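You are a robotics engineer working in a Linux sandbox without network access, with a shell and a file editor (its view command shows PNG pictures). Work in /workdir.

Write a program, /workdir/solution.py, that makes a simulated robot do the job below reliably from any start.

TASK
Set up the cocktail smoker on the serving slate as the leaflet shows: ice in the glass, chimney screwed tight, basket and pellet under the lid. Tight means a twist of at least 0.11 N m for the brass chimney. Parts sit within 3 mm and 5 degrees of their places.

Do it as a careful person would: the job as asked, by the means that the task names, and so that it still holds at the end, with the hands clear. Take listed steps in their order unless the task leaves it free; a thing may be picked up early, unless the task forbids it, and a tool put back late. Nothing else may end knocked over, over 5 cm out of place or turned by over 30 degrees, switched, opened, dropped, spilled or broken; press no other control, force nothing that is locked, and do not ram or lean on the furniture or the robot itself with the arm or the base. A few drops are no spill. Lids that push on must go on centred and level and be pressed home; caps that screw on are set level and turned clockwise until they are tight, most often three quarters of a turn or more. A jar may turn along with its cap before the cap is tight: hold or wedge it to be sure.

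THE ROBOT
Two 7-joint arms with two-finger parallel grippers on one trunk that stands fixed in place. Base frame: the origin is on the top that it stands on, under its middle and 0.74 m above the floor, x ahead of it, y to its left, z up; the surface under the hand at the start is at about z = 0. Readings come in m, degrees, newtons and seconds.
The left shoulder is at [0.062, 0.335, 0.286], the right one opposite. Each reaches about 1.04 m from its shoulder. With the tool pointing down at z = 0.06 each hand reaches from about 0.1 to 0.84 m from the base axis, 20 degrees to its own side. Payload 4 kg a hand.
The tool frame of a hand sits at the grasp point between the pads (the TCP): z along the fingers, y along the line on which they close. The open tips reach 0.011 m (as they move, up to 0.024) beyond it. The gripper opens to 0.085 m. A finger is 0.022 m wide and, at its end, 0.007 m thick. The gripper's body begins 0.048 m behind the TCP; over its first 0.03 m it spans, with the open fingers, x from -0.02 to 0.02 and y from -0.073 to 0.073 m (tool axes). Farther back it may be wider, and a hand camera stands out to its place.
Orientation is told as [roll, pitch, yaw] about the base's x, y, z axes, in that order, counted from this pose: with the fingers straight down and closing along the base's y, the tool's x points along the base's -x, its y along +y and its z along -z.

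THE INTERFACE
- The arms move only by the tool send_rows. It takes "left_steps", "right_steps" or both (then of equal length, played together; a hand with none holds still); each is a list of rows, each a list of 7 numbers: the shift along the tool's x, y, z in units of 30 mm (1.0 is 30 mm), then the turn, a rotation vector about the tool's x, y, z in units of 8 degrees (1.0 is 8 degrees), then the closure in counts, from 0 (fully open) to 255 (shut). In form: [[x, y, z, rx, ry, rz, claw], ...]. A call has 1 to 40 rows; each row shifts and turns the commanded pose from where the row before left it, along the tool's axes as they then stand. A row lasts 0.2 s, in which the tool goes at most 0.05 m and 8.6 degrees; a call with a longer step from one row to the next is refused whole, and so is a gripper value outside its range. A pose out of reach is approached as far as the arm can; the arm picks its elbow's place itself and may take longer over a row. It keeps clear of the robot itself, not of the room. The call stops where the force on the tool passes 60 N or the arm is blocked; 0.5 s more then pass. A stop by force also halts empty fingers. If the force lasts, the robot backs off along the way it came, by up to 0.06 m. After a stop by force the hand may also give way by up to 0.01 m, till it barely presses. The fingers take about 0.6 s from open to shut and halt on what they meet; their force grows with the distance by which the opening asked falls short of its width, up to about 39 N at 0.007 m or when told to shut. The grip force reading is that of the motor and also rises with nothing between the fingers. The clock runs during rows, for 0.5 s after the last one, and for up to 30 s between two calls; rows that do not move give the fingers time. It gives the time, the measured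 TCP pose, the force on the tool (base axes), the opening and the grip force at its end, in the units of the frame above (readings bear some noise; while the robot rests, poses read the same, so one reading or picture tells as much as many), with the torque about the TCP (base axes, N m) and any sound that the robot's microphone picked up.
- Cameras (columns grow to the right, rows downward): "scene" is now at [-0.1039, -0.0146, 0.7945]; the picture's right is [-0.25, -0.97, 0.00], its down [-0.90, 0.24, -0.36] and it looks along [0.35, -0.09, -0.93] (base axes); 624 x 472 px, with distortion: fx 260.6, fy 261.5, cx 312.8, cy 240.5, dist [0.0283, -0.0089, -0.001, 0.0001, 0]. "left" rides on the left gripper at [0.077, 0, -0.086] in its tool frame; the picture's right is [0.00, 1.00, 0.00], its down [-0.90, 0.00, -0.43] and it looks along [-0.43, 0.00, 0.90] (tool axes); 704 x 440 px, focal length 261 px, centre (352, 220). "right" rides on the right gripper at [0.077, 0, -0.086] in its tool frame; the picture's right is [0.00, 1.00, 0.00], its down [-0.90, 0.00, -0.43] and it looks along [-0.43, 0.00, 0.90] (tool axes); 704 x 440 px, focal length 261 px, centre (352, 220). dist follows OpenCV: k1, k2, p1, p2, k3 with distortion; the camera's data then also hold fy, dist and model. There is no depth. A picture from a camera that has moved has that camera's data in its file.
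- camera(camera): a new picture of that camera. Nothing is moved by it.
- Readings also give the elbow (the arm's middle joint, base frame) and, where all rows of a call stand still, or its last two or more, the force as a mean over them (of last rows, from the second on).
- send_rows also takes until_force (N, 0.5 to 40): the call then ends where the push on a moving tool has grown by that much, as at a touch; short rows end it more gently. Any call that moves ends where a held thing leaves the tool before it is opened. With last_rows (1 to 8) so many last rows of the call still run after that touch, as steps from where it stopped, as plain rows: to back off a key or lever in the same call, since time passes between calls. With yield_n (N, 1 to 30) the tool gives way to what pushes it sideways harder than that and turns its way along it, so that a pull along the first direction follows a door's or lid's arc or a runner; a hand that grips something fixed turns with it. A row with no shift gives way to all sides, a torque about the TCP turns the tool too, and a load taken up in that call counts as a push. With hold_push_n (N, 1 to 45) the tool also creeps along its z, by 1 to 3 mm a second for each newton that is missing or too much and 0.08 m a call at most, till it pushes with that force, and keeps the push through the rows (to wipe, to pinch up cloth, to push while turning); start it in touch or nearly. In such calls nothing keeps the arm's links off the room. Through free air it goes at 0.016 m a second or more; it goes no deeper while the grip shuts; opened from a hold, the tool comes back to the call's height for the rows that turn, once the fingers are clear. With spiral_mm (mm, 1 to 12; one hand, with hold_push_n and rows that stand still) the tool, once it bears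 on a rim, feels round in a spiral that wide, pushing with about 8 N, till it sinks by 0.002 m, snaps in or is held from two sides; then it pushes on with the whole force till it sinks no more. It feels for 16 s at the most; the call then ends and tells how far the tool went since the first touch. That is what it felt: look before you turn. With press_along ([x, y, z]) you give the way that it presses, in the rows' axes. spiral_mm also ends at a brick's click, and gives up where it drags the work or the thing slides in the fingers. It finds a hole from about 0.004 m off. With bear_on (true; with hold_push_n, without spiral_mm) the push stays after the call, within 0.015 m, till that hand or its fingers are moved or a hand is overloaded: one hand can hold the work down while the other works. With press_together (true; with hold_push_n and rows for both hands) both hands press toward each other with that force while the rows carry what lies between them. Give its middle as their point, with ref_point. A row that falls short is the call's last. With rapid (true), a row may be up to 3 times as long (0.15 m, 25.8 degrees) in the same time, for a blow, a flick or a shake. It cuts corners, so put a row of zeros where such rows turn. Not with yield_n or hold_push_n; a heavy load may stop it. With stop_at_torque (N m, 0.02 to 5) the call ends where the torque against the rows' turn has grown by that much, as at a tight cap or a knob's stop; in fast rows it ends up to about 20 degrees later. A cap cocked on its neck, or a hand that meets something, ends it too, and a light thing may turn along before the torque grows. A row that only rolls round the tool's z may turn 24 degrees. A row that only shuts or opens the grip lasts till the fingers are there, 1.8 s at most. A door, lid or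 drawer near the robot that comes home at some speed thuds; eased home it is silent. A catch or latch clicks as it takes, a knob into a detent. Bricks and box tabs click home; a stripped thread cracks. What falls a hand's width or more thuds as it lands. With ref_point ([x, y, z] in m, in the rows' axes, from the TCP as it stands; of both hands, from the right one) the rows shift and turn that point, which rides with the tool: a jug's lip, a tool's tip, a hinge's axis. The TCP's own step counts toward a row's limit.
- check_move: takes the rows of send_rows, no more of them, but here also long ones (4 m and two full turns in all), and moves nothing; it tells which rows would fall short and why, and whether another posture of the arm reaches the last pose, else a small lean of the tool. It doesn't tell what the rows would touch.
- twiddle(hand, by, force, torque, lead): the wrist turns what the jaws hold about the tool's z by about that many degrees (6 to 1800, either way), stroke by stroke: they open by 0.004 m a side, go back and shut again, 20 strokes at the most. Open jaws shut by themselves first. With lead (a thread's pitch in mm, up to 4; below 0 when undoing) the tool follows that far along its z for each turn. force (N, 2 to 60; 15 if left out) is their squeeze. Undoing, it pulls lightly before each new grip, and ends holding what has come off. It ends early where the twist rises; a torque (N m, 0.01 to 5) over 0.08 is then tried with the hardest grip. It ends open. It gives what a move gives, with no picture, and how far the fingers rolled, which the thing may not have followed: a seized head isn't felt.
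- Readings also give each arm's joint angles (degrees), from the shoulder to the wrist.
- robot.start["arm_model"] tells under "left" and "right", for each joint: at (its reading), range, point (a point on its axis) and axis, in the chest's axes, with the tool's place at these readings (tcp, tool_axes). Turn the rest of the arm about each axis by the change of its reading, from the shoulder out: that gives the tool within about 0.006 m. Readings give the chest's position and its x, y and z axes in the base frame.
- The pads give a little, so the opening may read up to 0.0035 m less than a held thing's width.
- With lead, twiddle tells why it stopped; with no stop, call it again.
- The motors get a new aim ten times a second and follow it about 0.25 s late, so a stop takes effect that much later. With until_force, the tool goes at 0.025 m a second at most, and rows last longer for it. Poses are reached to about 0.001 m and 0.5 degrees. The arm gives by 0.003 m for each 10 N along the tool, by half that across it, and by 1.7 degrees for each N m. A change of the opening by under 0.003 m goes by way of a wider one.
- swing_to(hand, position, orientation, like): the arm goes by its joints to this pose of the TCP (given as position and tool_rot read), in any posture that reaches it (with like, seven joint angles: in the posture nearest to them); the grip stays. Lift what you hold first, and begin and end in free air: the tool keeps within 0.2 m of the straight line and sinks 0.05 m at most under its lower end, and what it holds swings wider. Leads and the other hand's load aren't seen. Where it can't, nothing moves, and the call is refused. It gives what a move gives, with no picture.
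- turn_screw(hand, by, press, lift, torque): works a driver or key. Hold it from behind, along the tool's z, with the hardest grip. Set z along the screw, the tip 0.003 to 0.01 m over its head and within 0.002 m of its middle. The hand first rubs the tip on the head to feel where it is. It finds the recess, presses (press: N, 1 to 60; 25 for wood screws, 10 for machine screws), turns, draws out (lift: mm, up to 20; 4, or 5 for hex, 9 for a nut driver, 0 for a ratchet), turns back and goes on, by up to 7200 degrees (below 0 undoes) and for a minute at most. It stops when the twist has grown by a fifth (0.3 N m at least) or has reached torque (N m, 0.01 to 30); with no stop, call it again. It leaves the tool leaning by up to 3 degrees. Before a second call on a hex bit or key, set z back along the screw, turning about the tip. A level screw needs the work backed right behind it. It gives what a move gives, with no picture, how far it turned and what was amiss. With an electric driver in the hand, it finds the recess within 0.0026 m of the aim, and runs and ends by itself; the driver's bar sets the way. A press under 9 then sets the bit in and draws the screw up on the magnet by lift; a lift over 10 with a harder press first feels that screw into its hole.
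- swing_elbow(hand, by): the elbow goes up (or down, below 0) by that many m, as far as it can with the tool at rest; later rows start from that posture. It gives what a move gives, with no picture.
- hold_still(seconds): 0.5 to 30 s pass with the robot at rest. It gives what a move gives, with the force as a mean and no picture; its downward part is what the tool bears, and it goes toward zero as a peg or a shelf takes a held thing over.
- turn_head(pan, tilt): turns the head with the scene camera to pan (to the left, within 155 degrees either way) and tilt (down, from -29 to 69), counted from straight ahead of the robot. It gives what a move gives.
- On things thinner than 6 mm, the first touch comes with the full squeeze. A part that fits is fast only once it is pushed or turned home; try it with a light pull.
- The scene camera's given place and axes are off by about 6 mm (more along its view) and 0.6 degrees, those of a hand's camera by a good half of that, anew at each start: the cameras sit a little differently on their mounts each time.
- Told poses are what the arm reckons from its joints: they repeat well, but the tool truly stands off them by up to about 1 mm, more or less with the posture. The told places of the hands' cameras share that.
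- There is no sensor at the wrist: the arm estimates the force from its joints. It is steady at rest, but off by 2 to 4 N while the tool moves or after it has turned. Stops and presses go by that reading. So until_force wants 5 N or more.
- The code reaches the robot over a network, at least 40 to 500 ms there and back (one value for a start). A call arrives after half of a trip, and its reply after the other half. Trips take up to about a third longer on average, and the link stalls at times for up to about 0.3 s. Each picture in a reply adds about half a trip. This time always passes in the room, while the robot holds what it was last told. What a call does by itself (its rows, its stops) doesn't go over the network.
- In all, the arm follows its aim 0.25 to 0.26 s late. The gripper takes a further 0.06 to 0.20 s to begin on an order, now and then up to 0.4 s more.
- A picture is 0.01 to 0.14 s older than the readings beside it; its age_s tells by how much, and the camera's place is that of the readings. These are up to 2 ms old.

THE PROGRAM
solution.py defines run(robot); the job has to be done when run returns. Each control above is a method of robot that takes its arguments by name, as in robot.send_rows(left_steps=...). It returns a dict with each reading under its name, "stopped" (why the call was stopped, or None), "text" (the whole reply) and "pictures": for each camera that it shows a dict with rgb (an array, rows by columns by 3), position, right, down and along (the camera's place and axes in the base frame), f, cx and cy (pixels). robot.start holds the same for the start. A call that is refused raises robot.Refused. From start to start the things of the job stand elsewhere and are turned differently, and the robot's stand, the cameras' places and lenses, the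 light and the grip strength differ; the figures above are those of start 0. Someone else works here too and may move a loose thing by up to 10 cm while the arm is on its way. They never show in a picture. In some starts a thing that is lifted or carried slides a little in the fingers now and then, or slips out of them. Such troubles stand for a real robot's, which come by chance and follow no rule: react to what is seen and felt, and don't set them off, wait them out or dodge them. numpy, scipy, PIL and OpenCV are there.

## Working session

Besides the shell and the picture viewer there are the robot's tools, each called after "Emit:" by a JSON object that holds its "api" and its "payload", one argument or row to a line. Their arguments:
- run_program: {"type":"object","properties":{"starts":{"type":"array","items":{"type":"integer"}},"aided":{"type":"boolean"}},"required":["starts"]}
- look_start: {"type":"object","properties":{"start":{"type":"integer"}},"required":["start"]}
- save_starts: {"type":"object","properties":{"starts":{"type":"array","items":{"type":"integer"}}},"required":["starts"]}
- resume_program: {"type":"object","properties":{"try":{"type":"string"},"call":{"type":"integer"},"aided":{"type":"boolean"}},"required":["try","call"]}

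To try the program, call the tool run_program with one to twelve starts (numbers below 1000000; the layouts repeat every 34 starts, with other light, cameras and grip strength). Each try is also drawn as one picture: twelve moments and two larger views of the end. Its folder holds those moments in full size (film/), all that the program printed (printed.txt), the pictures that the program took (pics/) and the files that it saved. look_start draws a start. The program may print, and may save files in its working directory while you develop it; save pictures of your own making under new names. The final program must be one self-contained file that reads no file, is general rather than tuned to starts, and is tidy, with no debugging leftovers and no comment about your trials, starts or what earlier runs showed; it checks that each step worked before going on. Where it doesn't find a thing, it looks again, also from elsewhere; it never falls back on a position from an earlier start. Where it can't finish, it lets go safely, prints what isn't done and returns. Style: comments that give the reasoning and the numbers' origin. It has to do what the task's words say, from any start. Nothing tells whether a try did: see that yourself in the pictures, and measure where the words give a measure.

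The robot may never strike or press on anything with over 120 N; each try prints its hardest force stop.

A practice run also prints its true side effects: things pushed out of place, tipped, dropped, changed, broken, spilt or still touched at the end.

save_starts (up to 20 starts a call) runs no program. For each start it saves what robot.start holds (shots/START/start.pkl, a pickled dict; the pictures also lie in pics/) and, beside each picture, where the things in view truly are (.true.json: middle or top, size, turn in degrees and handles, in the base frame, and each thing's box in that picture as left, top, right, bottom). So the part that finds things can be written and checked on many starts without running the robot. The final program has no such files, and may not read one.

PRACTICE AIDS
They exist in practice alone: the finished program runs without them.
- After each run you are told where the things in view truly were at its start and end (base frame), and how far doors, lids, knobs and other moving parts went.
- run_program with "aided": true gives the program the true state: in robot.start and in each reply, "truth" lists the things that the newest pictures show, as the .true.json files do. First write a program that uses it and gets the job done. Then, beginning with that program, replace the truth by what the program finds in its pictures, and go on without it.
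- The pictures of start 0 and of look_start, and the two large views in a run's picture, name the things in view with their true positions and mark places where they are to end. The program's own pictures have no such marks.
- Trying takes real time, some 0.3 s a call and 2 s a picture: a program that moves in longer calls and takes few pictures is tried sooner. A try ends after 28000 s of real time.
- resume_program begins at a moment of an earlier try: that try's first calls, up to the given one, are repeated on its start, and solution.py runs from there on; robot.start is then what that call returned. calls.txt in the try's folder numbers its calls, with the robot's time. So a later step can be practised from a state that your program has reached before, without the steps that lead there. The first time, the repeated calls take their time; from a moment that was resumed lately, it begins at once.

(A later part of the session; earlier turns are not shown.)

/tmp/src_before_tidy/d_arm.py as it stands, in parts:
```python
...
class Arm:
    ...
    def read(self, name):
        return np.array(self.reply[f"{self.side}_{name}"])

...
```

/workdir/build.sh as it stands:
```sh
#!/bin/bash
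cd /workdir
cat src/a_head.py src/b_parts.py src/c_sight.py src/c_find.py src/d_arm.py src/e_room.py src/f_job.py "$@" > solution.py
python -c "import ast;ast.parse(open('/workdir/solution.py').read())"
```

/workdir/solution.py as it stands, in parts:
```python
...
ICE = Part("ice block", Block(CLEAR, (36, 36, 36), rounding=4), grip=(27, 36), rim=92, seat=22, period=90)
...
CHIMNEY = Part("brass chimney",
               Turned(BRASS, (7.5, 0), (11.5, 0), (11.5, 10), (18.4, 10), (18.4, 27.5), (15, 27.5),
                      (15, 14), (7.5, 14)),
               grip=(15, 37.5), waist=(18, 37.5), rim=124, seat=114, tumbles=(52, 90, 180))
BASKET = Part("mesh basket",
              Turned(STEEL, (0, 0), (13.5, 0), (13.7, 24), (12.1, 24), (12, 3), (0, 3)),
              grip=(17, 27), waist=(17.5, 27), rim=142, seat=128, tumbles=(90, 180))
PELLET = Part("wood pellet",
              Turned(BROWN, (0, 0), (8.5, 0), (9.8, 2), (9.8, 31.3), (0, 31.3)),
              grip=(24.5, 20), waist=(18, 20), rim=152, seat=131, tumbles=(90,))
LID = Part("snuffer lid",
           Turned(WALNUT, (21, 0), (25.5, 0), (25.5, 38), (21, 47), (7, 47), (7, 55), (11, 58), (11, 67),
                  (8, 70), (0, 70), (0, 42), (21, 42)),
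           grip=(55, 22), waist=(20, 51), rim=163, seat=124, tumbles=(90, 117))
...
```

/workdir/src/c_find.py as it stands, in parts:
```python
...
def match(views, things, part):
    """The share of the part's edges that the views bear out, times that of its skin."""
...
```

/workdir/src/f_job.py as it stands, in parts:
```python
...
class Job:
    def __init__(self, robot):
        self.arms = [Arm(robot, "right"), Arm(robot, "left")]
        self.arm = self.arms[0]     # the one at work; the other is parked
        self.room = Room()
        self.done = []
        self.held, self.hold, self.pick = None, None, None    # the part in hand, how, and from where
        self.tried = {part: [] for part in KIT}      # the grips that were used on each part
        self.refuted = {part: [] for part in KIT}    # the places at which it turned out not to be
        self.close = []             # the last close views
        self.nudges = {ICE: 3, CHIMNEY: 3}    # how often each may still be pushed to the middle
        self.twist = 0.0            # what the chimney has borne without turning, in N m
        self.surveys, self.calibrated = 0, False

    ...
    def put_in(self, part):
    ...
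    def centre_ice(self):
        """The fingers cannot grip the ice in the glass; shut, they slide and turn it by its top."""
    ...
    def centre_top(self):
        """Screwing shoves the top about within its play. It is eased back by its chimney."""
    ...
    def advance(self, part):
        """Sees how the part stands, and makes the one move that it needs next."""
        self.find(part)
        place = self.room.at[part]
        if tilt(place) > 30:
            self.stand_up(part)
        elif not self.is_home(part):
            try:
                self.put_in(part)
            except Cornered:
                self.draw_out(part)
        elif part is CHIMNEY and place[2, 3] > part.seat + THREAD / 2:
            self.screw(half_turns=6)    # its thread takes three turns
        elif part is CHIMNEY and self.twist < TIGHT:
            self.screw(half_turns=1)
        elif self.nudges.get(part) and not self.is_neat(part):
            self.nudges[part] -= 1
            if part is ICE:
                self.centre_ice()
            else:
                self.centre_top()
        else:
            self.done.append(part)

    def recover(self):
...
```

```bash
cd /workdir; cat src/d_arm.py src/e_room.py
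```

```text
# ---------------------------------------------------------------------------------------------
# The arms. A tool pose is [x, y, z, yaw, pitch]: the closing line always stays level, so the
# pads lie flat on an upright part however far the hand leans.
# ---------------------------------------------------------------------------------------------

FINGERS_DOWN = np.diag([-1.0, 1.0, -1.0])
FULL_OPENING = 0.0853
ROW_SHIFT, ROW_TURN = 0.030, 8.0                     # the units of a row
UPPER_ARM, FOREARM, HAND = 0.4208, 0.3144, 0.3095    # from arm_model; HAND is wrist to TCP
# Shoulder to wrist with the elbow bent by 141 and by 22 degrees, inside its range of 145 to 2.
NEAREST, FARTHEST = 0.265, 0.722
ALOFT = 0.35    # a swing may sink by 0.05, and the leaflets stand 0.27 high


def tool_frame(pose):
    return frame(pose[:3], turn("yz", [pose[4], pose[3]]) @ FINGERS_DOWN)


def shifted(pose, by):
    return pose + [*by, 0.0, 0.0]


def raised(pose, by):
    return shifted(pose, by * UP)


def backed(pose, by):
    return shifted(pose, -by * tool_frame(pose)[:3, 2])


def tip_reach(opening):
    """How far the tips stand beyond the TCP: they swing on links of 57 mm."""
    return np.sqrt(0.057 ** 2 - (opening / 2 - 0.0052) ** 2) - 0.0325


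def hand_balls(opening):
    """The hand, its camera and the wrist as balls [x, y, z, radius] in the tool's frame."""
    tip, half = tip_reach(opening), opening / 2
    knuckle = np.array([half + 0.024, tip - 0.050])
    hinge = np.array([0.052 + 0.14 * opening, -0.070])
    finger = [(x, half + 0.0035, tip - 0.003, 0.004) for x in (-0.008, 0.0, 0.008)]
    for x in (-0.006, 0.006):
        finger += [(x, half + 0.007, tip - back, 0.007) for back in (0.013, 0.023, 0.033)]
        finger += [(x * 1.4, half + 0.010, tip - 0.046, 0.011)]
        finger += [(x, *(knuckle + (hinge - knuckle) * k), 0.011) for k in (0, 0.33, 0.67, 1)]
    finger += [(0.077, 0.015, -0.095, 0.022), (0.055, 0.025, -0.155, 0.025)]
    trunk = [(0, 0, z, 0.039) for z in (-0.085, -0.11, -0.135)] + [(0.05, 0, -0.105, 0.025)]
    trunk += [(0, 0, z, 0.046) for z in np.arange(-0.17, -0.33, -0.03)]
    return np.vstack([finger, np.array(finger) * [1, -1, 1, 1], trunk])


def hand_blocks(opening):
    """What the hand hides of its own camera's picture, as corners of boxes in the tool's frame."""
    tip, half = tip_reach(opening), opening / 2
    blocks = [product((-0.02, 0.02), (-0.045, 0.045), (-0.052, -0.07))]
    for side in (1, -1):
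        blocks.append(product((-0.0115, 0.0115), (side * half, side * (half + 0.015)), (tip, tip - 0.045)))
        blocks.append(product((-0.018, 0.018), (side * half, side * (half + 0.045)), (tip - 0.038, -0.075)))
    return np.array([list(block) for block in blocks])


class Arm:
    def __init__(self, robot, side):
        self.robot, self.side = robot, side
        self.sense = 1.0 if side == "right" else -1.0    # the arms are mirrored
        self.shoulder = np.array([0.06, -0.33 * self.sense, 0.286])
        self.front = np.array([0.36, -0.42 * self.sense, ALOFT, 180.0, 0.0])
        self.rest = np.array([0.22, -0.88 * self.sense, ALOFT, 180 - 75 * self.sense, 0.0])
        self.claw, self.parked = 0.0, False
        self.mount = np.eye(4)    # how the camera truly sits, against its told place
        # The readings are off by a constant from the camera's place, in which all is measured.
        self.bias, self.looks = np.zeros(6), 0
        self.note(robot.start)

    def note(self, reply):
        self.reply = reply
        self.opening = float(self.read("grip_width"))
        read = frame(self.read("position"), turn("xyz", self.read("tool_rot")) @ FINGERS_DOWN)
        self.frame = nudged(read, self.bias)

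    def read(self, name):
        return np.array(self.reply[f"{self.side}_{name}"])

    def look(self):
        view = View(self, self.robot.camera(camera=self.side)["pictures"][self.side])
        self.looks += 1
        self.bias += step_between(self.frame, view.tool) / self.looks
        self.frame = view.tool
        return view

    @property
    def pose(self):
        """The present pose; its yaw is counted on through the wrist's range, not wrapped."""
        _, pitch, yaw = Rotation.from_matrix(self.frame[:3, :3] @ FINGERS_DOWN).as_euler("xyz", degrees=True)
        pose = np.array([*self.frame[:3, 3], yaw, pitch])
        wound = self.middle_yaw(pose) + self.sense * self.read("joint angles")[6]
        pose[3] = wound + wrap(yaw - wound)
        return pose

    def wrist(self, pose):
        return backed(pose, HAND)[:3] - self.shoulder

    def middle_yaw(self, pose):
        """The yaw with the last joint in the middle of its range: camera away from the arm."""
        return bearing(self.wrist(pose)) + 180.0

    def winding(self, pose):
        return wrap(pose[3] - self.middle_yaw(pose))

    def unwound(self, pose):
        """The same pose with the yaw that lies within the wrist's range."""
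        return np.array([*pose[:3], self.middle_yaw(pose) + self.winding(pose), pose[4]])

    def upright(self, point, winding):
        return np.array([*point, bearing(point - self.shoulder) + 180.0 + winding, 0.0])

    def arc(self, start, goal):
        """Poses on to the goal by which the wrist keeps its distance round the shoulder."""
        (x0, y0, _), (x1, y1, _) = self.wrist(start), self.wrist(goal)
        poses = np.linspace(start, goal, 5)
        for pose, radius in zip(poses, np.linspace(np.hypot(x0, y0), np.hypot(x1, y1), 5)):
            out = self.wrist(pose)[:2]
            pose[:2] += radius * unit(out) - out
        return poses[1:]

    def shortfall(self, pose, rises):
        """By how much the pose is out of reach after each rise; below 0, the room to spare."""
        x, y, z = self.wrist(pose)
        span = np.hypot(np.hypot(x, y), z + np.asarray(rises))
        # Right over the shoulder the arm would have to spin round.
        return np.maximum(np.maximum(NEAREST - span, span - FARTHEST), 0.17 - np.hypot(x, y))

    def posture(self, pose):
        """With the elbow straight up: the arm's heading, the upper arm's bow and the elbow's bend."""
        wrist = self.wrist(pose)
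        span = np.linalg.norm(wrist)
        elbow = np.arccos((span ** 2 - UPPER_ARM ** 2 - FOREARM ** 2) / (2 * UPPER_ARM * FOREARM))
        rise = np.arccos((span ** 2 + UPPER_ARM ** 2 - FOREARM ** 2) / (2 * UPPER_ARM * span))
        return bearing(wrist), np.degrees(np.arccos(wrist[2] / span) - rise), np.degrees(elbow)

    def wrist_bend(self, pose):
        heading, bow, elbow = self.posture(pose)
        return tilt(turn("yz", [bow + elbow, heading]).T @ tool_frame(pose)[:3, :3])

    def send(self, rows, **options):
        rows = np.array(rows, float).tolist()
        for first in range(0, len(rows), 40):
            self.note(self.robot.send_rows(**{f"{self.side}_steps": rows[first:first + 40]}, **options))
            if self.reply["stopped"]:
                break
        return self.reply["stopped"]

    def rows(self, poses):
        frames = [self.frame, *map(tool_frame, poses)]
        steps = [step_between(np.eye(4), np.linalg.inv(a) @ b) for a, b in zip(frames, frames[1:])]
        return np.array([[*step[:3] / ROW_SHIFT, *np.degrees(step[3:]) / ROW_TURN, self.claw] for step in steps])

    def can_follow(self, poses):
        """The robot's own verdict, which also knows how far it keeps from itself."""
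        return "fall short" not in self.robot.check_move(**{f"{self.side}_steps": self.rows(poses).tolist()})["text"]

    def reach_for(self, *poses, pace=0.03, **options):
        """Straight lines through the poses, by at most pace in a row, as far as it gets."""
        path = [self.pose]
        for pose in poses:
            change = pose - path[-1]
            rows = max(np.linalg.norm(change[:3]) / pace, np.hypot(*change[3:]) / 7.5, 1)
            path += list(np.linspace(path[-1], pose, int(np.ceil(rows)) + 1)[1:])
        return self.send(self.rows(path[1:]), **options)

    def move(self, *poses, **options):
        """Goes through the poses, and makes up what a quick move ends off by."""
        for path, within in ((poses, 0.003), (poses[-1:], 0.01)):
            stopped = self.reach_for(*path, **options)
            miss = np.linalg.norm(step_between(self.frame, tool_frame(poses[-1])) * [1, 1, 1, 0.1, 0.1, 0.1])
            if stopped or miss > 0.03:
                break
            if miss < within:
                return
        raise Setback(stopped or f"the {self.side} hand stopped {1000 * miss:.0f} mm short")

    def grip(self, opening, back=0.0):
        self.claw = float(np.clip(255 * (1 - opening / FULL_OPENING), 0, 255))
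        self.send([[0, 0, -back / ROW_SHIFT, 0, 0, 0, self.claw]] * (back > 0) + [[0, 0, 0, 0, 0, 0, self.claw]])

    def roll(self, by, pause=0, **options):
        """Turns the hand clockwise, seen from the wrist, after so many rows at rest."""
        rows = max(int(np.ceil(abs(by) / 15)), 5)
        still, turning = ([0, 0, 0, 0, 0, angle / ROW_TURN, self.claw] for angle in (0, by / rows))
        self.send([still] * pause + [turning] * rows, **options)

    def swing(self, pose):
        """Goes by the joints to a fingers-down pose, with the elbow straight up."""
        heading, bow, elbow = self.posture(pose)
        joints = [self.sense * heading, bow, 0, elbow, 0, 180 - bow - elbow, self.sense * self.winding(pose)]
        self.note(self.robot.swing_to(hand=self.side, position=pose[:3].tolist(), like=np.array(joints).tolist(),
                                      orientation=[0.0, 0.0, float(wrap(pose[3]))]))
        if np.linalg.norm(self.pose[:3] - pose[:3]) > 0.02:
            raise Setback(f"the {self.side} arm did not swing round")


# ---------------------------------------------------------------------------------------------
# What is where, and ways for the hands among it. Choices are made by cost: about 1 for what is
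# merely awkward, 10 and more for what would touch something.
# ---------------------------------------------------------------------------------------------

# The robot's own columns as (foot, head, radius): the head's stand and pole, the arms' bases.
COLUMNS = (((0, 0, 0), (0, 0, 0.03), 0.056), ((-0.09, 0, 0.08), (0.045, 0, 0.08), 0.038),
           ((0.015, 0, 0.12), (-0.2, 0, 0.7), 0.028),
           ((0.06, 0.33, 0), (0.06, 0.33, 0.18), 0.047), ((0.06, 0.33, 0.26), (0.06, 0.33, 0.6), 0.07),
           ((0.06, -0.33, 0), (0.06, -0.33, 0.18), 0.047), ((0.06, -0.33, 0.26), (0.06, -0.33, 0.6), 0.07))
LEANS = (0, 5, -5, 10, -10, 15, -15, 20, -20, 25, -25, 30, -30)
# Beyond these pitches the camera, or the wrist, would come down on the table.
LOWEST_PITCH, HIGHEST_PITCH = -40, 65
SPARE = 0.016    # fingers come in 8 mm wide of a part: several times what the cameras are off by


def cheapest(options, limit=np.inf):
    return sorted((option for option in options if option[0] < limit), key=lambda option: option[0])


def grip_yaws(part, place):
    """The ice is held by two faces, the torch across its head, clear of nozzle and trigger."""
    return bearing(place[:, 0]) + np.arange(0, 360, min(part.period, 180) or 15)


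def grip_pose(part, place, yaw, pitch):
    """The tool pose that holds the upright part; a leaning finger's corner needs more height."""
    height, width = part.grip
    tips = carry(place, UP * (height + 0.008 * abs(np.sin(np.radians(pitch)))))
    return backed(np.array([*tips, yaw, pitch]), tip_reach(width))


def waist_pose(part, place, yaw, pitch):
    """The tool pose that holds the fallen part, with the pads' middles as near its waist as
    its floor allows."""
    height, width = part.waist
    pose = backed(np.array([*carry(place, UP * height), yaw, pitch]), tip_reach(width) - 0.011)
    balls = carry_balls(tool_frame(pose), hand_balls(width))
    sunk = carry(place, part.points)[:, 2].min() - np.min(balls[:, 2] - balls[:, 3])
    return raised(pose, max(sunk + 0.002, 0))


def clear_of(part, place, pose):
    """The pose, drawn back along the fingers till their tips are 15 mm short of the part."""
    nearest = carry(np.linalg.inv(tool_frame(pose)) @ place, part.points)[:, 2].min()
    return backed(pose, tip_reach(part.grip[1]) - nearest + 0.015)


def drawn_back(pick):
    """The way out of a corner: just off the table, toward the side that the hand leans to."""
    return raised(shifted(pick, -0.1 * tool_frame(pick)[:3, 2] * [1, 1, 0]), 0.01)


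def loaded_balls(opening, part, hold):
    """The hand with the part that it holds."""
    points = carry(hold, thinned(part.points, 150))
    return np.vstack([hand_balls(opening), np.column_stack([points, np.zeros(len(points))])])


class Room:
    def __init__(self):
        self.at = {}    # the place of each part
        # The distance from points to all else that stands about.
        self.clutter = lambda points: np.ones(len(points))

    def gaps(self, balls, without=()):
        """The gap between each ball and its surroundings, the table apart."""
        shape, balls = balls.shape[:-1], balls.reshape(-1, 4)
        points = balls[:, :3]
        gaps = [self.clutter(points) - balls[:, 3]]
        for foot, head, radius in COLUMNS:
            along = np.subtract(head, foot)
            share = np.clip((points - foot) @ along / (along @ along), 0, 1)
            gaps.append(np.linalg.norm(points - foot - share[:, None] * along, axis=1) - radius - balls[:, 3])
        gaps += [part.gaps(place, balls) for part, place in self.at.items() if part not in without]
        return np.min(gaps, axis=0).reshape(shape)

    def cleared(self, pose):
        """The pose, raised till the open hand has 15 mm all round."""
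        rises = np.arange(0, 0.2, 0.01)
        balls = carry_balls(tool_frame(pose), hand_balls(FULL_OPENING)) + rises[:, None, None] * [*UP, 0]
        return raised(pose, rises[np.argmax(np.minimum(self.gaps(balls).min(axis=1), 0.015) - 0.01 * rises)])

    def stance_cost(self, arm, pose, opening, without=(), rise=0.06):
        """How poor a pose it is to come to along the fingers, and to rise from by that much."""
        shortfall = max(*arm.shortfall(pose, [0, rise]), arm.shortfall(backed(pose, min(rise, 0.04)), 0))
        winding = abs(arm.winding(pose))
        if shortfall > 0 or winding > 165:
            return np.inf
        tool = tool_frame(pose)
        shifts = np.minimum([0, 0.02, 0.04, 0.07, rise, 0.02, 0.04], rise)[:, None] * ([UP] * 5 + [-tool[:3, 2]] * 2)
        balls = carry_balls(tool, hand_balls(min(opening, FULL_OPENING))) + np.pad(shifts, ((0, 0), (0, 1)))[:, None]
        gap, bend = self.gaps(balls, without).min(), arm.wrist_bend(pose)
        # The wrist bends by 117 degrees at most, and when nearly straight it has to spin.
        return (100 * max(0.02 - gap, 0) + 1500 * max(0.005 - gap, 0) + max(bend - 112, 30 - bend, 0) / 4
                + 20 * max(shortfall + 0.02, 0) + 0.6 * (winding / 150) ** 2 + abs(pose[4]) / 20)

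    def vantages(self, arm, point, overhead):
        """(cost, pose) from which the arm's camera sees the point closely: aslant, with the
        fingers pointing at it, or from overhead."""
        for pitch, yaw, distance in product((0, 15, -15, 30), range(0, 360, 30), (0.05, 0.09, 0.14)):
            aim = point + overhead * turn("z", yaw)[:, 0] * CAMERA_ON_TOOL[0, 3]
            pose = arm.unwound(backed(np.array([*aim, yaw, pitch]), distance))
            yield self.stance_cost(arm, pose, FULL_OPENING, rise=0.02) + 15 * distance, pose

    def transfers(self, arm, part, target):
        """(cost, pose to pick, pose to put) for taking the upright part to the target."""
        source, width = self.at[part], part.grip[1]
        yaws, twist = grip_yaws(part, source), bearing(target[:, 0]) - bearing(source[:, 0])
        for pitch in LEANS:
            puts = [grip_pose(part, target, yaw + twist, pitch) for yaw in yaws]
            costs = [self.stance_cost(arm, put, width + 0.008, (part, STEPS[part])) for put in puts]
            for i, yaw in enumerate(yaws):
                pick, j = grip_pose(part, source, yaw, pitch), i if part is TORCH else np.argmin(costs)
                if costs[j] < np.inf:
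                    yield costs[j] + self.stance_cost(arm, pick, width + SPARE, (part,), 0.11), pick, puts[j]

    def yards(self, arm, part):
        """(cost, x, y, yaw) of free spots at which the hand has room to lean both ways."""
        here = carry(self.at[part], part.middle)
        for x, y in [here[:2], *product(np.arange(0.12, 0.55, 0.06), np.arange(-0.42, 0.3, 0.06))]:
            if self.gaps(np.array([[x, y, 0.01, part.reach]]), (part,))[0] > 0.02:
                for yaw in range(0, 360, 30):
                    cost = max(self.stance_cost(arm, np.array([x, y, 0.02, yaw, pitch]), part.waist[1] + SPARE, (part,))
                               for pitch in (LOWEST_PITCH, 15, HIGHEST_PITCH))
                    yield cost + 4 * np.hypot(x - here[0], y - here[1]), x, y, yaw

    def to_yards(self, arm, part, picks):
        """(cost, pose to pick, pose to put) from (cost, pose to pick, pitch to end with)."""
        yards = cheapest(self.yards(arm, part))[:12:3]
        for (cost, pick, end), (more, x, y, yaw) in product(cheapest(picks), yards):
            put, hold = np.array([x, y, 0, yaw, end]), np.linalg.inv(tool_frame(pick)) @ self.at[part]
            yield cost + more, pick, raised(put, -carry(tool_frame(put) @ hold, part.points)[:, 2].min())

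    def removals(self, arm, part):
        """(cost, pose to pick, pose to put) for drawing the upright part out of a corner: the
        hand leans as far as it must, and hardly lifts it."""
        place, picks = self.at[part], []
        for yaw, pitch in product(grip_yaws(part, place), range(LOWEST_PITCH, HIGHEST_PITCH, 10)):
            pick = grip_pose(part, place, yaw, pitch)
            cost = max(self.stance_cost(arm, pose, part.grip[1] + SPARE, (part,), rise)
                       for pose, rise in ((pick, 0.005), (drawn_back(pick), 0.06)))
            picks.append((cost, pick, pitch))
        return self.to_yards(arm, part, picks)

    def rightings(self, arm, part):
        """(cost, pose to pick, pose to put) for standing the fallen part up by leaning the hand.
        What is upside down goes onto its side first, or just past its edge if it is flat.
        Where the hand has no room to lean, the part is only taken to where it has."""
        place, width = self.at[part], part.waist[1]
        inverted = tilt(place) > 160
        swing = 90 if inverted and len(part.tumbles) > 1 else min(tilt(place), HIGHEST_PITCH - LOWEST_PITCH)
        picks = []
        for yaw in bearing(place[:, 2]) + np.arange(0, 360, 30 if inverted else 180):
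            turns = [(pitch, pitch) for pitch in LEANS]
            for low in np.unique(np.linspace(LOWEST_PITCH, HIGHEST_PITCH - swing, 4)):
                both = [(low, low + swing), (low + swing, low)]
                turns += both if inverted else [both[int(lean(place, yaw) > 0)]]
            for pitch, end in turns:
                pick = waist_pose(part, place, yaw, pitch)
                balls = carry_balls(tool_frame(pick), hand_balls(min(width + SPARE, FULL_OPENING)))
                if part.gaps(place, balls).min() > 0.002:
                    picks.append((self.stance_cost(arm, pick, width + SPARE, (part,)) + 7 * (end == pitch), pick, end))
        return self.to_yards(arm, part, picks)

    def ways(self, arm, goal, balls, floor):
        """Lists of poses that lead to the goal, best first: each in one hump, no higher than is
        needed for a gap of 25 mm."""
        start = arm.pose
        change = goal - start
        count = 3 + int(max(np.linalg.norm(change[:2]) / 0.02, np.hypot(*change[3:]) / 10))
        shares = np.linspace(0, 1, count)[:, None]
        levels = max(floor, min(start[2], goal[2])) + np.arange(0, 0.33, 0.015)
        # A leaning hand that turns far may overbend the wrist, unless it comes upright midway.
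        uprights = (False, True) if abs(change[3]) > 90 and abs(start[4] + goal[4]) > 10 else (False,)
        ways = []
        for bulge, upright in product((0, 0.06, -0.06, 0.12, -0.12, 0.18, -0.18), uprights):
            path = (start + shares * change) * [1, 1, 0, 1, 1]
            path[:, 4:] *= 1 - upright * np.sin(np.pi * shares)
            path[:, :3] += bulge * np.sin(np.pi * shares) * unit(np.cross(UP, change[:3]))
            swept = np.array([carry_balls(tool_frame(pose), balls) for pose in path])
            swept = swept[:, None] + levels[:, None, None] * [*UP, 0]
            gaps = np.minimum(self.gaps(swept), swept[..., 2] - swept[..., 3]).min(axis=2)
            costs = levels + 20 * np.maximum(0.025 - gaps, 0) + 300 * np.maximum(0.008 - gaps, 0)
            costs += [100 * np.maximum(arm.shortfall(pose, levels), 0) for pose in path]
            needed = ndimage.maximum_filter1d(costs.argmin(axis=1), 3)
            needed = np.minimum(np.maximum.accumulate(needed), np.maximum.accumulate(needed[::-1])[::-1])
            # Where the goal is the lower end, the hand sinks no faster than evenly.
            path[:, 2] = np.maximum(levels[needed], start[2] + min(change[2], 0) * shares[:, 0])
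            costs = costs[np.arange(count), needed]
            cost = costs.mean() + 0.2 * costs.max() + 0.3 * abs(bulge) + 0.02 * upright
            ways.append((cost, np.vstack([path, goal])))
        return [way for _, way in cheapest(ways)]
```

```bash
cd /workdir; cat dev/wrap.py dev/chk.py; ls runs | tail -15; ls runs/052_start30029
```

```text
# ---- dev harness
import pickle,time as _t
LOG=[]; SNAP={}; RESUME=None; TR={}; OUT=[' ']; QUIET=True
_print=print
def P(*a): OUT.append(' '.join(str(x) for x in a))
print=P
def mm(v): return '['+' '.join('%.1f'%(1000*x) for x in v)+']'
class Proxy:
    def __init__(s,r): s.r=r; s.start=r.start; s.Refused=r.Refused; s.n=0; s.take(r.start)
    def take(s,rep):
        for t in rep.get('truth',[]): TR[t['name']]=t
    def __getattr__(s,k):
        def f(**kw):
            s.n+=1
            rep=getattr(s.r,k)(**kw); s.take(rep)
            if k!='camera':
                ex=[l[:100] for l in rep['text'].split('\n') if l and not l.startswith(('left_','right_','chest','head','time_s','truth','stops so far')) and 'joints allow' not in l and 'by as much as was asked' not in l]
                if k=='check_move':
                    ex=[l[l.index('(row'):][:45] for l in rep['text'].split('\n') if 'fall short' in l][:1]
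                    if ex and 'check_move' in OUT[-1]: OUT[-1]+='+'; ex=[]
                if k=='swing_to' or 'hold_push_n' in kw: ex=[l for l in ex if 'ound' in l]
                if ex: P('   #%d'%s.n,k,ex)
            return rep
        return f
def tpl(p):
    t=TR.get(p.name)
    if not t: return None
    c=np.array(t['centre']); a=np.radians(t['yaw'])
    if p is TORCH: c[:2]-=.0088*np.array([np.cos(a),np.sin(a)])
    return standing(c[0],c[1],t['foot_top_z'][0],t['yaw'])
def terr(p,place):
    t=tpl(p)
    if t is None: return ''
    if TR[p.name]['tilt']>20:
        q=carry(place,p.points); return 'miderr'+mm((carry(place,p.middle)-TR[p.name]['centre']))+' ttilt %s'%TR[p.name]['tilt']
    return 'err'+mm((place-t)[:3,3])+(' y%.1f'%wrap(bearing(place[:,0])-bearing(t[:,0]),p.period) if p.period else '')+' ttilt %s'%TR[p.name]['tilt']
def trel(p):
    t=tpl(p); s=tpl(STEPS[p])
    if t is None: return ''
    return 'true rel'+mm((t[:3,3]-carry(s,[RECESSES.get(p,0),0,0]))[:2])+' z%.1f'%(1000*(t[2,3]-p.seat))
_look=Arm.look
def look(s):
    pic=s.robot.camera(camera=s.side)["pictures"][s.side]
    class R:
        def camera(_,camera): return {'pictures':{camera:pic}}
    r=s.robot; s.robot=R(); v=_look(s); s.robot=r
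    d=dict(pic); d['png']=cv2.imencode('.png',d.pop('rgb'))[1]
    import inspect
    d.update(tag='/'.join(f.function for f in inspect.stack(0)[1:5] if f.function not in('look','f','w')),cam=s.side,truth=dict(TR),read={k:x for k,x in s.reply.items() if k.startswith(s.side+'_') or k=='time_s'},mount=s.mount.copy(),
      at={p.name:x for p,x in J.room.at.items()},done=[p.name for p in J.done],held=J.held and J.held.name,hold=J.hold,n=r.n,part=J.part)
    v.i=len(LOG); LOG.append(d); return v
Arm.look=look
_bf=best_fit
def best_fit(views,things,part,guesses,*a):
    q,pl=_bf(views,things,part,guesses,*a)
    if len(views)==2: P('  seen',part.name,views[0].arm.side[0],'v%d'%views[0].i,len(guesses),'q%.2f'%q,mm(pl[:3,3]),'tilt %.1f'%tilt(pl),terr(part,pl))
    if len(views)==1:
        c=step_between(guesses[0],pl)
        if np.linalg.norm(c[:3])>.001 or np.linalg.norm(c[3:6 if part.period else 5])>.03 or q<.3: P('  SLID v%d q%.2f'%(views[0].i,q),mm(c[:3]),np.degrees(c[3:]).round(1),terr(part,pl))
    return q,pl
_match=match
def match(views,things,part):
    q=_match(views,things,part)
    import sys
    fn=sys._getframe(1).f_code.co_name
    if fn in('take','put_in'): P('  '+fn,part.name,'v%d q%.2f'%(views[-1].i,q),'moved',mm((things[part]-J.room.at[part])[:3,3]),terr(part,things[part]))
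    return q
_find=Sweep.find
def find(s,part,things,fallen,refuted):
    q,pl=_find(s,part,things,fallen,refuted)
    if J.calibrated and (fallen or q<.36): P('  chart',part.name,'q%.2f'%q,pl is not None and mm(pl[:3,3])+' tilt %.0f '%tilt(pl)+terr(part,pl))
    return q,pl
Sweep.find=find
_Job=Job
class Job(_Job):
    def __init__(s,r):
        global J; J=s; s.part=None; _Job.__init__(s,r); s.r=r
    def advance(s,part):
        s.part=part.name
        cl=dict(zip(s.room.clutter.__code__.co_freevars,[c.cell_contents for c in s.room.clutter.__closure__]))
        SNAP[s.r.n]=dict(part=part.name,arms=[(a.mount,a.bias.copy(),a.looks,a.parked,a.claw) for a in s.arms],arm=s.arms.index(s.arm),at={p.name:x for p,x in s.room.at.items()},done=[p.name for p in s.done],field=cl['field'],tight=s.twist,tried=[p.name for p in KIT if s.tried[p]])
        _Job.advance(s,part)
        if part in s.done: P('DONE',part.name,'off',mm((s.room.at[part]-s.target(part))[:3,3]),trel(part),'axis',mm(-s.to_axis(part)[:2]),mm((tpl(part)[:3,3]-carry(tpl(SLATE),[GLASS_RECESS,0,0]))[:2]) if TR else '','t',s.arm.reply['time_s'],'#%d'%s.r.n)
    def survey(s):
        global RESUME
        if not RESUME: return _Job.survey(s)
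        RESUME=None
    def recover(s):
        if not RESUME: return _Job.recover(s)
        d=pickle.load(open('/workdir/runs/%s/snap.pkl'%RESUME[0],'rb'))[RESUME[1]]; N={p.name:p for p in KIT}
        for a,x in zip(s.arms,d['arms']): a.mount,a.bias,a.looks,a.parked,a.claw=x; a.note(a.reply)
        s.arm=s.arms[d['arm']]; s.room.at={N[k]:x for k,x in d['at'].items()}; s.done=[N[k] for k in d['done']]; s.twist=d['tight']; s.calibrated=True; s.surveys=1
        for k in d['tried']: s.tried[N[k]].append((None,0))
        field=d['field']
        def distance(points):
            cells=(points-[-.1,-.6,0])/.004; w=np.clip(cells,0,np.array(field.shape)-1)
            return .004*(ndimage.map_coordinates(field,w.T,order=1)+np.linalg.norm(cells-w,axis=1))
        s.room.clutter=distance
    def choose(s,part,planner,**k):
        pick,put=_Job.choose(s,part,planner,**k); P('  plan',s.arm.side,pick[3:].round(),put[3:].round(),'cost %.1f'%s.room.stance_cost(s.arm,pick,part.grip[1]+SPARE,(part,))); return pick,put
    def check_hold(s,w):
        import sys
        f=sys._getframe(1)
        if f.f_code.co_name=='put_in': P('  down',mm((s.arm.pose-f.f_locals['put'])[:3]),'F',s.arm.read('force'),trel(s.held))
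        try: _Job.check_hold(s,w)
        except Setback: P('  opening',s.arm.opening,mm(s.arm.pose[:3])); raise
    def grip_chimney(s,p): _Job.grip_chimney(s,p); s.g=s.arm.read('grasp_force')
    def open_up(s):
        import sys
        f=sys._getframe(1)
        if f.f_code.co_name=='screw': P('  twists',np.round(np.array(f.f_locals['gripping'])-np.mean(f.f_locals['free']),2),'g',s.g)
        _Job.open_up(s)
_run=run
def run(robot):
    t0=_t.process_time()
    try: _run(Proxy(robot))
    finally:
        pickle.dump(LOG,open('log.pkl','wb')); pickle.dump(SNAP,open('snap.pkl','wb'))
        P('cpu %.0f'%(_t.process_time()-t0),'pics',len(LOG))
        open('out.txt','w').write('\n'.join(OUT)+'\n')
        _print('\n'.join([o[:70] for o in OUT if not o.startswith((' ','DONE'))][-7:]))
import numpy as np,sys
for l in sys.stdin:
    k,*v=map(float,l.split()); s,g,t,d,to=v[:3],v[3:5],v[5:7],v[7:9],v[9:]
    a=np.radians(s[2]); u=np.array([np.cos(a),np.sin(a)])
    c=np.array(s[:2])-28*u; ct=np.array(s[:2])+58*u
    b=np.radians(to[2]); w=np.array([np.cos(b),np.sin(b)])
    print(int(k),'glass %.1f top %.1f lid %.1f'%tuple(np.linalg.norm(np.array(p)-c) for p in (g,t,d)),'lid-top %.1f'%np.linalg.norm(np.subtract(d,t)),'torch %.1f mm %.0f deg'%(np.linalg.norm(np.array(to[:2])-9*w-ct),(to[2]-s[2]-90+180)%360-180))
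049_start20005
050_start20005
051_start20005
052_start30022
052_start30024
052_start30025
052_start30026
052_start30028
052_start30029
052_start30031
052_start30032
052_start30034
052_start30035
053_start30029
053_start30032
calls.txt
film
film.png
pics
printed.txt
solution.py
```

```bash
cd /workdir; cat > /tmp/ax.py <<'E'
import glob,re,numpy as np,collections
D=collections.defaultdict(list)
for f in sorted(glob.glob('runs/0*/out.txt')):
    n=int(f.split('/')[1][:3])
    if n<36: continue
    for l in open(f):
        m=re.match(r'DONE (.*?) off \[(.*?)\] true rel\[(.*?)\] z\S+ axis \[(.*?)\] \[(.*?)\]',l)
        if m:
            v=[np.array(x.split(),float) for x in m.groups()[1:]]
            D[m.group(1)].append([np.hypot(*x[:2]) for x in v]+[np.hypot(*(v[2]-v[3]))])
for k,v in D.items():
    v=np.array(v); print('%-14s n%d'%(k,len(v)),'seen-target %.1f/%.1f truerel %.1f/%.1f seen-axis %.1f/%.1f true-axis %.1f/%.1f camerr %.1f/%.1f'%tuple(np.c_[v.mean(0),v.max(0)].ravel()),'seen>1.5:',(v[:,2]>1.5).sum(),'true>2.5',(v[:,3]>2.5).sum())
E
python /tmp/ax.py; grep -n "" runs/052_start30029/calls.txt | tail -60 | cut -c1-150 | head -45
```

```text
rocks glass    n46 seen-target 0.8/1.6 truerel 1.1/1.8 seen-axis 0.8/1.6 true-axis 1.1/1.8 camerr 0.7/1.3 seen>1.5: 1 true>2.5 0
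ice block      n46 seen-target 0.9/2.5 truerel 1.0/3.2 seen-axis 0.9/1.4 true-axis 1.1/2.2 camerr 0.7/1.3 seen>1.5: 0 true>2.5 0
rim seal       n36 seen-target 0.5/1.0 truerel 0.4/1.4 seen-axis 1.1/2.1 true-axis 1.2/2.3 camerr 0.6/1.3 seen>1.5: 6 true>2.5 0
smoke top      n36 seen-target 0.5/1.0 truerel 0.6/1.4 seen-axis 1.2/2.5 true-axis 1.3/2.9 camerr 0.6/1.0 seen>1.5: 12 true>2.5 1
brass chimney  n36 seen-target 0.3/0.6 truerel 0.0/0.0 seen-axis 0.7/1.4 true-axis 1.0/1.9 camerr 0.7/1.4 seen>1.5: 0 true>2.5 0
mesh basket    n36 seen-target 0.5/1.3 truerel 0.7/1.4 seen-axis 1.0/2.2 true-axis 1.2/2.9 camerr 0.8/2.3 seen>1.5: 6 true>2.5 1
wood pellet    n36 seen-target 0.5/1.4 truerel 0.6/1.4 seen-axis 0.9/2.0 true-axis 1.2/2.5 camerr 0.6/1.4 seen>1.5: 7 true>2.5 0
snuffer lid    n36 seen-target 0.7/1.8 truerel 0.8/1.4 seen-axis 0.9/2.7 true-axis 1.1/3.1 camerr 0.7/1.7 seen>1.5: 4 true>2.5 1
bar torch      n36 seen-target 0.9/2.0 truerel 1.0/1.9 seen-axis 86.2/87.8 true-axis 86.0/87.8 camerr 1.1/3.4 seen>1.5: 36 true>2.5 36
548:548 1005.5 s send_rows
549:549 1006.7 s send_rows
550:550 1007.1 s check_move
551:551 1008.8 s send_rows
552:552 1011.6 s swing_to
553:553 1011.6 s check_move
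554:554 1011.9 s check_move
555:555 1017.0 s send_rows
556:556 1017.8 s send_rows
557:557 1017.9 s camera
558:558 1018.0 s check_move
559:559 1018.1 s check_move
560:560 1023.5 s send_rows
561:561 1023.5 s camera
562:562 1024.0 s check_move
563:563 1025.8 s send_rows
564:564 1029.2 s swing_to
565:565 1029.2 s check_move
566:566 1029.5 s check_move
567:567 1032.8 s send_rows
568:568 1032.9 s camera
569:569 1033.0 s check_move
570:570 1033.1 s check_move
571:571 1038.1 s send_rows
572:572 1038.1 s camera
573:573 1038.5 s check_move
574:574 1040.5 s send_rows
575:575 1044.0 s swing_to
576:576 1044.1 s check_move
577:577 1045.2 s send_rows
578:578 1045.4 s check_move
579:579 1049.0 s send_rows
580:580 1049.0 s camera
581:581 1051.3 s send_rows
582:582 1052.3 s send_rows
583:583 1052.3 s camera
584:584 1053.6 s send_rows
585:585 1054.0 s check_move
586:586 1058.1 s send_rows
587:587 1058.2 s camera
588:588 1058.6 s check_move
589:589 1060.6 s send_rows
590:590 1060.6 s camera
591:591 1064.3 s send_rows
592:592 1065.3 s send_rows
```

```bash
cd /workdir; cat > /tmp/ax2.py <<'E'
import glob,re,numpy as np,collections
for f in sorted(glob.glob('runs/0*/out.txt')):
    n=int(f.split('/')[1][:3])
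    if n<36: continue
    L=open(f).read().split('\n')
    for i,l in enumerate(L):
        m=re.match(r'DONE (.*?) off \[(.*?)\] true rel\[(.*?)\] z\S+ axis \[(.*?)\] \[(.*?)\]',l)
        if m and m.group(1) in('snuffer lid','mesh basket','wood pellet'):
            v=[np.array(x.split(),float) for x in m.groups()[1:]]
            if np.hypot(*v[2])>1.5:
                j=i-1
                while not L[j].startswith('  plan'): j-=1
                print(f.split('/')[1],l[5:].replace('true ','')[:130],'|',L[j][7:].split('cost')[0],'SLID' if any('SLID' in x for x in L[j:i]) else '')
E
python /tmp/ax2.py
```

```text
036_start3421 mesh basket off [-0.1 -0.1 0.2] rel[0.0 -1.0] z0.0 axis [1.0 -1.3] [1.5 -2.0] t 845.4 #454 | right [162. -10.] [225. -10.]  
036_start3421 wood pellet off [-0.2 0.2 -0.6] rel[0.0 0.0] z0.0 axis [1.1 -1.4] [1.5 -2.0] t 918.8 #499 | left [116.   5.] [121.   5.]  
036_start3421 snuffer lid off [-0.0 -0.6 -0.1] rel[0.0 -1.0] z0.0 axis [0.8 -1.7] [1.5 -2.0] t 967.9 #535 | left [193. -10.] [135. -10.]  
036_start3424 wood pellet off [-0.5 -0.1 -0.1] rel[-1.0 0.0] z0.0 axis [-0.7 -1.4] [-1.0 -1.0] t 758.1 #432 | left [111.   0.] [120.   0.]  
036_start3445 mesh basket off [-0.6 -0.6 -0.4] rel[0.0 0.0] z0.0 axis [-0.3 -1.8] [-0.0 -1.9] t 789.1 #382 | left [211.   0.] [124.   0.]  
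036_start3445 wood pellet off [0.0 0.1 -0.5] rel[0.0 0.0] z0.0 axis [-0.1 -2.0] [-0.0 -1.9] t 862.7 #425 | left [94. -5.] [124.  -5.]  
036_start3445 snuffer lid off [0.5 -1.0 -0.4] rel[1.0 -1.0] z0.0 axis [0.7 -2.5] [1.0 -2.9] t 947.8 #470 | left [128.   0.] [109.   0.]  
037_start3425 wood pellet off [-0.5 1.3 -0.7] rel[0.0 0.0] z0.0 axis [0.4 1.7] [0.5 2.0] t 847.4 #452 | left [99.  0.] [117.   0.]  
037_start3426 wood pellet off [0.3 -0.8 -0.3] rel[-1.0 -1.0] z0.0 axis [1.0 -1.4] [0.6 -1.9] t 933.1 #500 | right [199.  -5.] [235.  -5.]  
037_start3426 snuffer lid off [1.5 -1.0 0.4] rel[1.0 0.0] z0.0 axis [2.2 -1.5] [1.6 -0.9] t 1005.1 #546 | right [211.   0.] [235.   0.]  
037_start3432 mesh basket off [-1.2 -0.6 -1.4] rel[0.0 1.0] z0.0 axis [-1.4 -0.8] [-0.0 1.0] t 782.5 #389 | left [85.  0.] [122.   0.]  
037_start3433 mesh basket off [-0.1 0.6 0.4] rel[0.0 1.0] z0.0 axis [1.3 1.1] [1.5 1.0] t 764.1 #370 | left [126.   0.] [119.   0.]  
038_start3400 wood pellet off [0.3 -0.9 -0.2] rel[0.0 0.0] z0.0 axis [1.2 -1.3] [1.1 -0.8] t 862.8 #426 | left [111.   0.] [114.   0.]  SLID
038_start3410 wood pellet off [1.4 0.2 0.7] rel[1.0 0.0] z0.0 axis [2.0 0.3] [2.5 0.0] t 1189.3 #569 | right [157.  -5.] [211.  -5.]  
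038_start3410 snuffer lid off [1.4 0.1 1.1] rel[1.0 0.0] z0.0 axis [1.8 -0.1] [2.5 0.0] t 1253.8 #608 | right [209.   0.] [196.   0.]  
038_start3413 mesh basket off [0.4 -0.0 0.5] rel[0.0 0.0] z0.0 axis [0.7 -1.4] [0.5 -1.0] t 835.7 #426 | right [184.  -5.] [224.  -5.]  
042_start3431 mesh basket off [0.2 -0.7 -1.3] rel[1.0 -1.0] z0.0 axis [1.2 -1.8] [2.0 -2.1] t 965.1 #315 | left [99.  0.] [116.   0.]  
```

```bash
cd /workdir; cat > /tmp/ax3.py <<'E'
import glob,re,numpy as np,collections
D=collections.defaultdict(list)
for f in sorted(glob.glob('runs/0*/out.txt')):
    n=int(f.split('/')[1][:3])
    if n<30: continue
    L=open(f).read().split('\n')
    for i,l in enumerate(L):
        m=re.match(r'DONE (.*?) off \[(.*?)\] true rel\[(.*?)\] z\S+ axis \[(.*?)\] \[(.*?)\]',l)
        if m and m.group(1) in('snuffer lid','mesh basket','wood pellet','bar torch','rocks glass'):
            v=[np.array(x.split(),float) for x in m.groups()[1:]]
            j=i-1
            while j>0 and not L[j].startswith(('  plan','DONE')): j-=1
            dn=[x for x in L[j:i] if x.startswith('  down')]
            if not dn or not L[j].startswith('  plan'): continue
            d=np.array(re.search(r'\[(.*?)\]',dn[-1]).group(1).split(),float)
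            put=np.array(re.findall(r'\[(.*?)\]',L[j])[1].split(),float)
            a=np.radians(put[0]); R=np.array([[np.cos(a),np.sin(a)],[-np.sin(a),np.cos(a)]])
            D[m.group(1),L[j].split()[1]].append([*(R@v[0][:2]),*(R@d[:2]),d[2],put[1]])
for k,v in sorted(D.items()):
    v=np.array(v)
    print('%-22s n%2d'%(' '.join(k),len(v)),'off(tool) mean',v[:,:2].mean(0).round(2),'sd',v[:,:2].std(0).round(2),'down mean',v[:,2:5].mean(0).round(2),'sd',v[:,2:4].std(0).round(2),'corr %.2f %.2f pitch %.2f'%(np.corrcoef(v[:,0],v[:,2])[0,1],np.corrcoef(v[:,1],v[:,3])[0,1],np.corrcoef(v[:,0],v[:,5])[0,1]))
E
python /tmp/ax3.py
```

```text
bar torch left         n26 off(tool) mean [ 0.02 -0.12] sd [0.58 1.  ] down mean [-0.05 -0.1  -0.12] sd [0.47 0.34] corr 0.18 0.30 pitch 0.33
bar torch right        n17 off(tool) mean [-0.1  -0.17] sd [0.54 0.7 ] down mean [-0.19 -0.02  0.55] sd [1.03 0.4 ] corr 0.10 0.48 pitch 0.45
mesh basket left       n35 off(tool) mean [0.12 0.13] sd [0.33 0.41] down mean [0.05 0.04 0.3 ] sd [1.08 0.61] corr 0.33 0.24 pitch 0.05
mesh basket right      n 8 off(tool) mean [-0.14  0.13] sd [0.55 0.32] down mean [-0.18  0.2   0.07] sd [0.24 0.44] corr 0.76 0.91 pitch 0.18
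rocks glass left       n12 off(tool) mean [-0.75  0.13] sd [0.44 0.45] down mean [-0.18  0.03  0.73] sd [0.35 0.43] corr 0.35 0.93 pitch -0.01
rocks glass right      n39 off(tool) mean [-0.58 -0.08] sd [0.42 0.36] down mean [-0.2   0.09  1.1 ] sd [0.45 0.36] corr 0.66 0.68 pitch 0.20
snuffer lid left       n31 off(tool) mean [-0.05 -0.01] sd [0.46 0.42] down mean [0.02 0.1  0.06] sd [0.41 0.38] corr 0.74 0.38 pitch 0.28
snuffer lid right      n12 off(tool) mean [-0.31  0.17] sd [0.6  0.62] down mean [-0.7   0.04  0.18] sd [0.46 0.15] corr 0.86 0.12 pitch -0.37
wood pellet left       n36 off(tool) mean [0.04 0.02] sd [0.44 0.31] down mean [-0.19 -0.01 -0.4 ] sd [0.48 0.43] corr 0.69 0.62 pitch -0.11
wood pellet right      n 7 off(tool) mean [ 0.16 -0.02] sd [0.73 0.54] down mean [-0.26 -0.03 -0.24] sd [0.45 0.49] corr 0.38 0.87 pitch 0.18
```

```bash
cd /workdir; python - <<'E'
p='src/f_job.py'; s=open(p).read()
s=s.replace("""        self.nudges = {ICE: 3, CHIMNEY: 3}    # how often each may still be pushed to the middle
""","""        # The parts with much play, and how often each may still be brought nearer to the middle.
        self.nudges = {ICE: 3, CHIMNEY: 3, BASKET: 2, PELLET: 2, LID: 2}
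""")
s=s.replace("""                self.centre_ice()
            else:
                self.centre_top()
""","""                self.centre_ice()
            elif part is CHIMNEY:
                self.centre_top()
            else:
                self.put_in(part)
""")
open(p,'w').write(s)
E
cat > dev/reseat.py <<'E'

_neat=Job.is_neat
Job.is_neat=lambda s,p: _neat(s,p) and not (p in (BASKET,PELLET,LID) and s.nudges[p]==2)
E
./build.sh dev/wrap.py dev/reseat.py; git diff --stat 2>/dev/null | tail -1; diff <(./build.sh; cat solution.py) dev/final_v2.py; ./build.sh dev/wrap.py dev/reseat.py; tail -4 solution.py
```

```text
1057,1058c1057
<         # The parts with much play, and how often each may still be brought nearer to the middle.
<         self.nudges = {ICE: 3, CHIMNEY: 3, BASKET: 2, PELLET: 2, LID: 2}
---
>         self.nudges = {ICE: 3, CHIMNEY: 3}    # how often each may still be pushed to the middle
1487,1488d1485
<             elif part is CHIMNEY:
<                 self.centre_top()
1490c1487
<                 self.put_in(part)
---
>                 self.centre_top()
        _print('\n'.join([o[:70] for o in OUT if not o.startswith((' ','DONE'))][-7:]))

_neat=Job.is_neat
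Job.is_neat=lambda s,p: _neat(s,p) and not (p in (BASKET,PELLET,LID) and s.nudges[p]==2)
```

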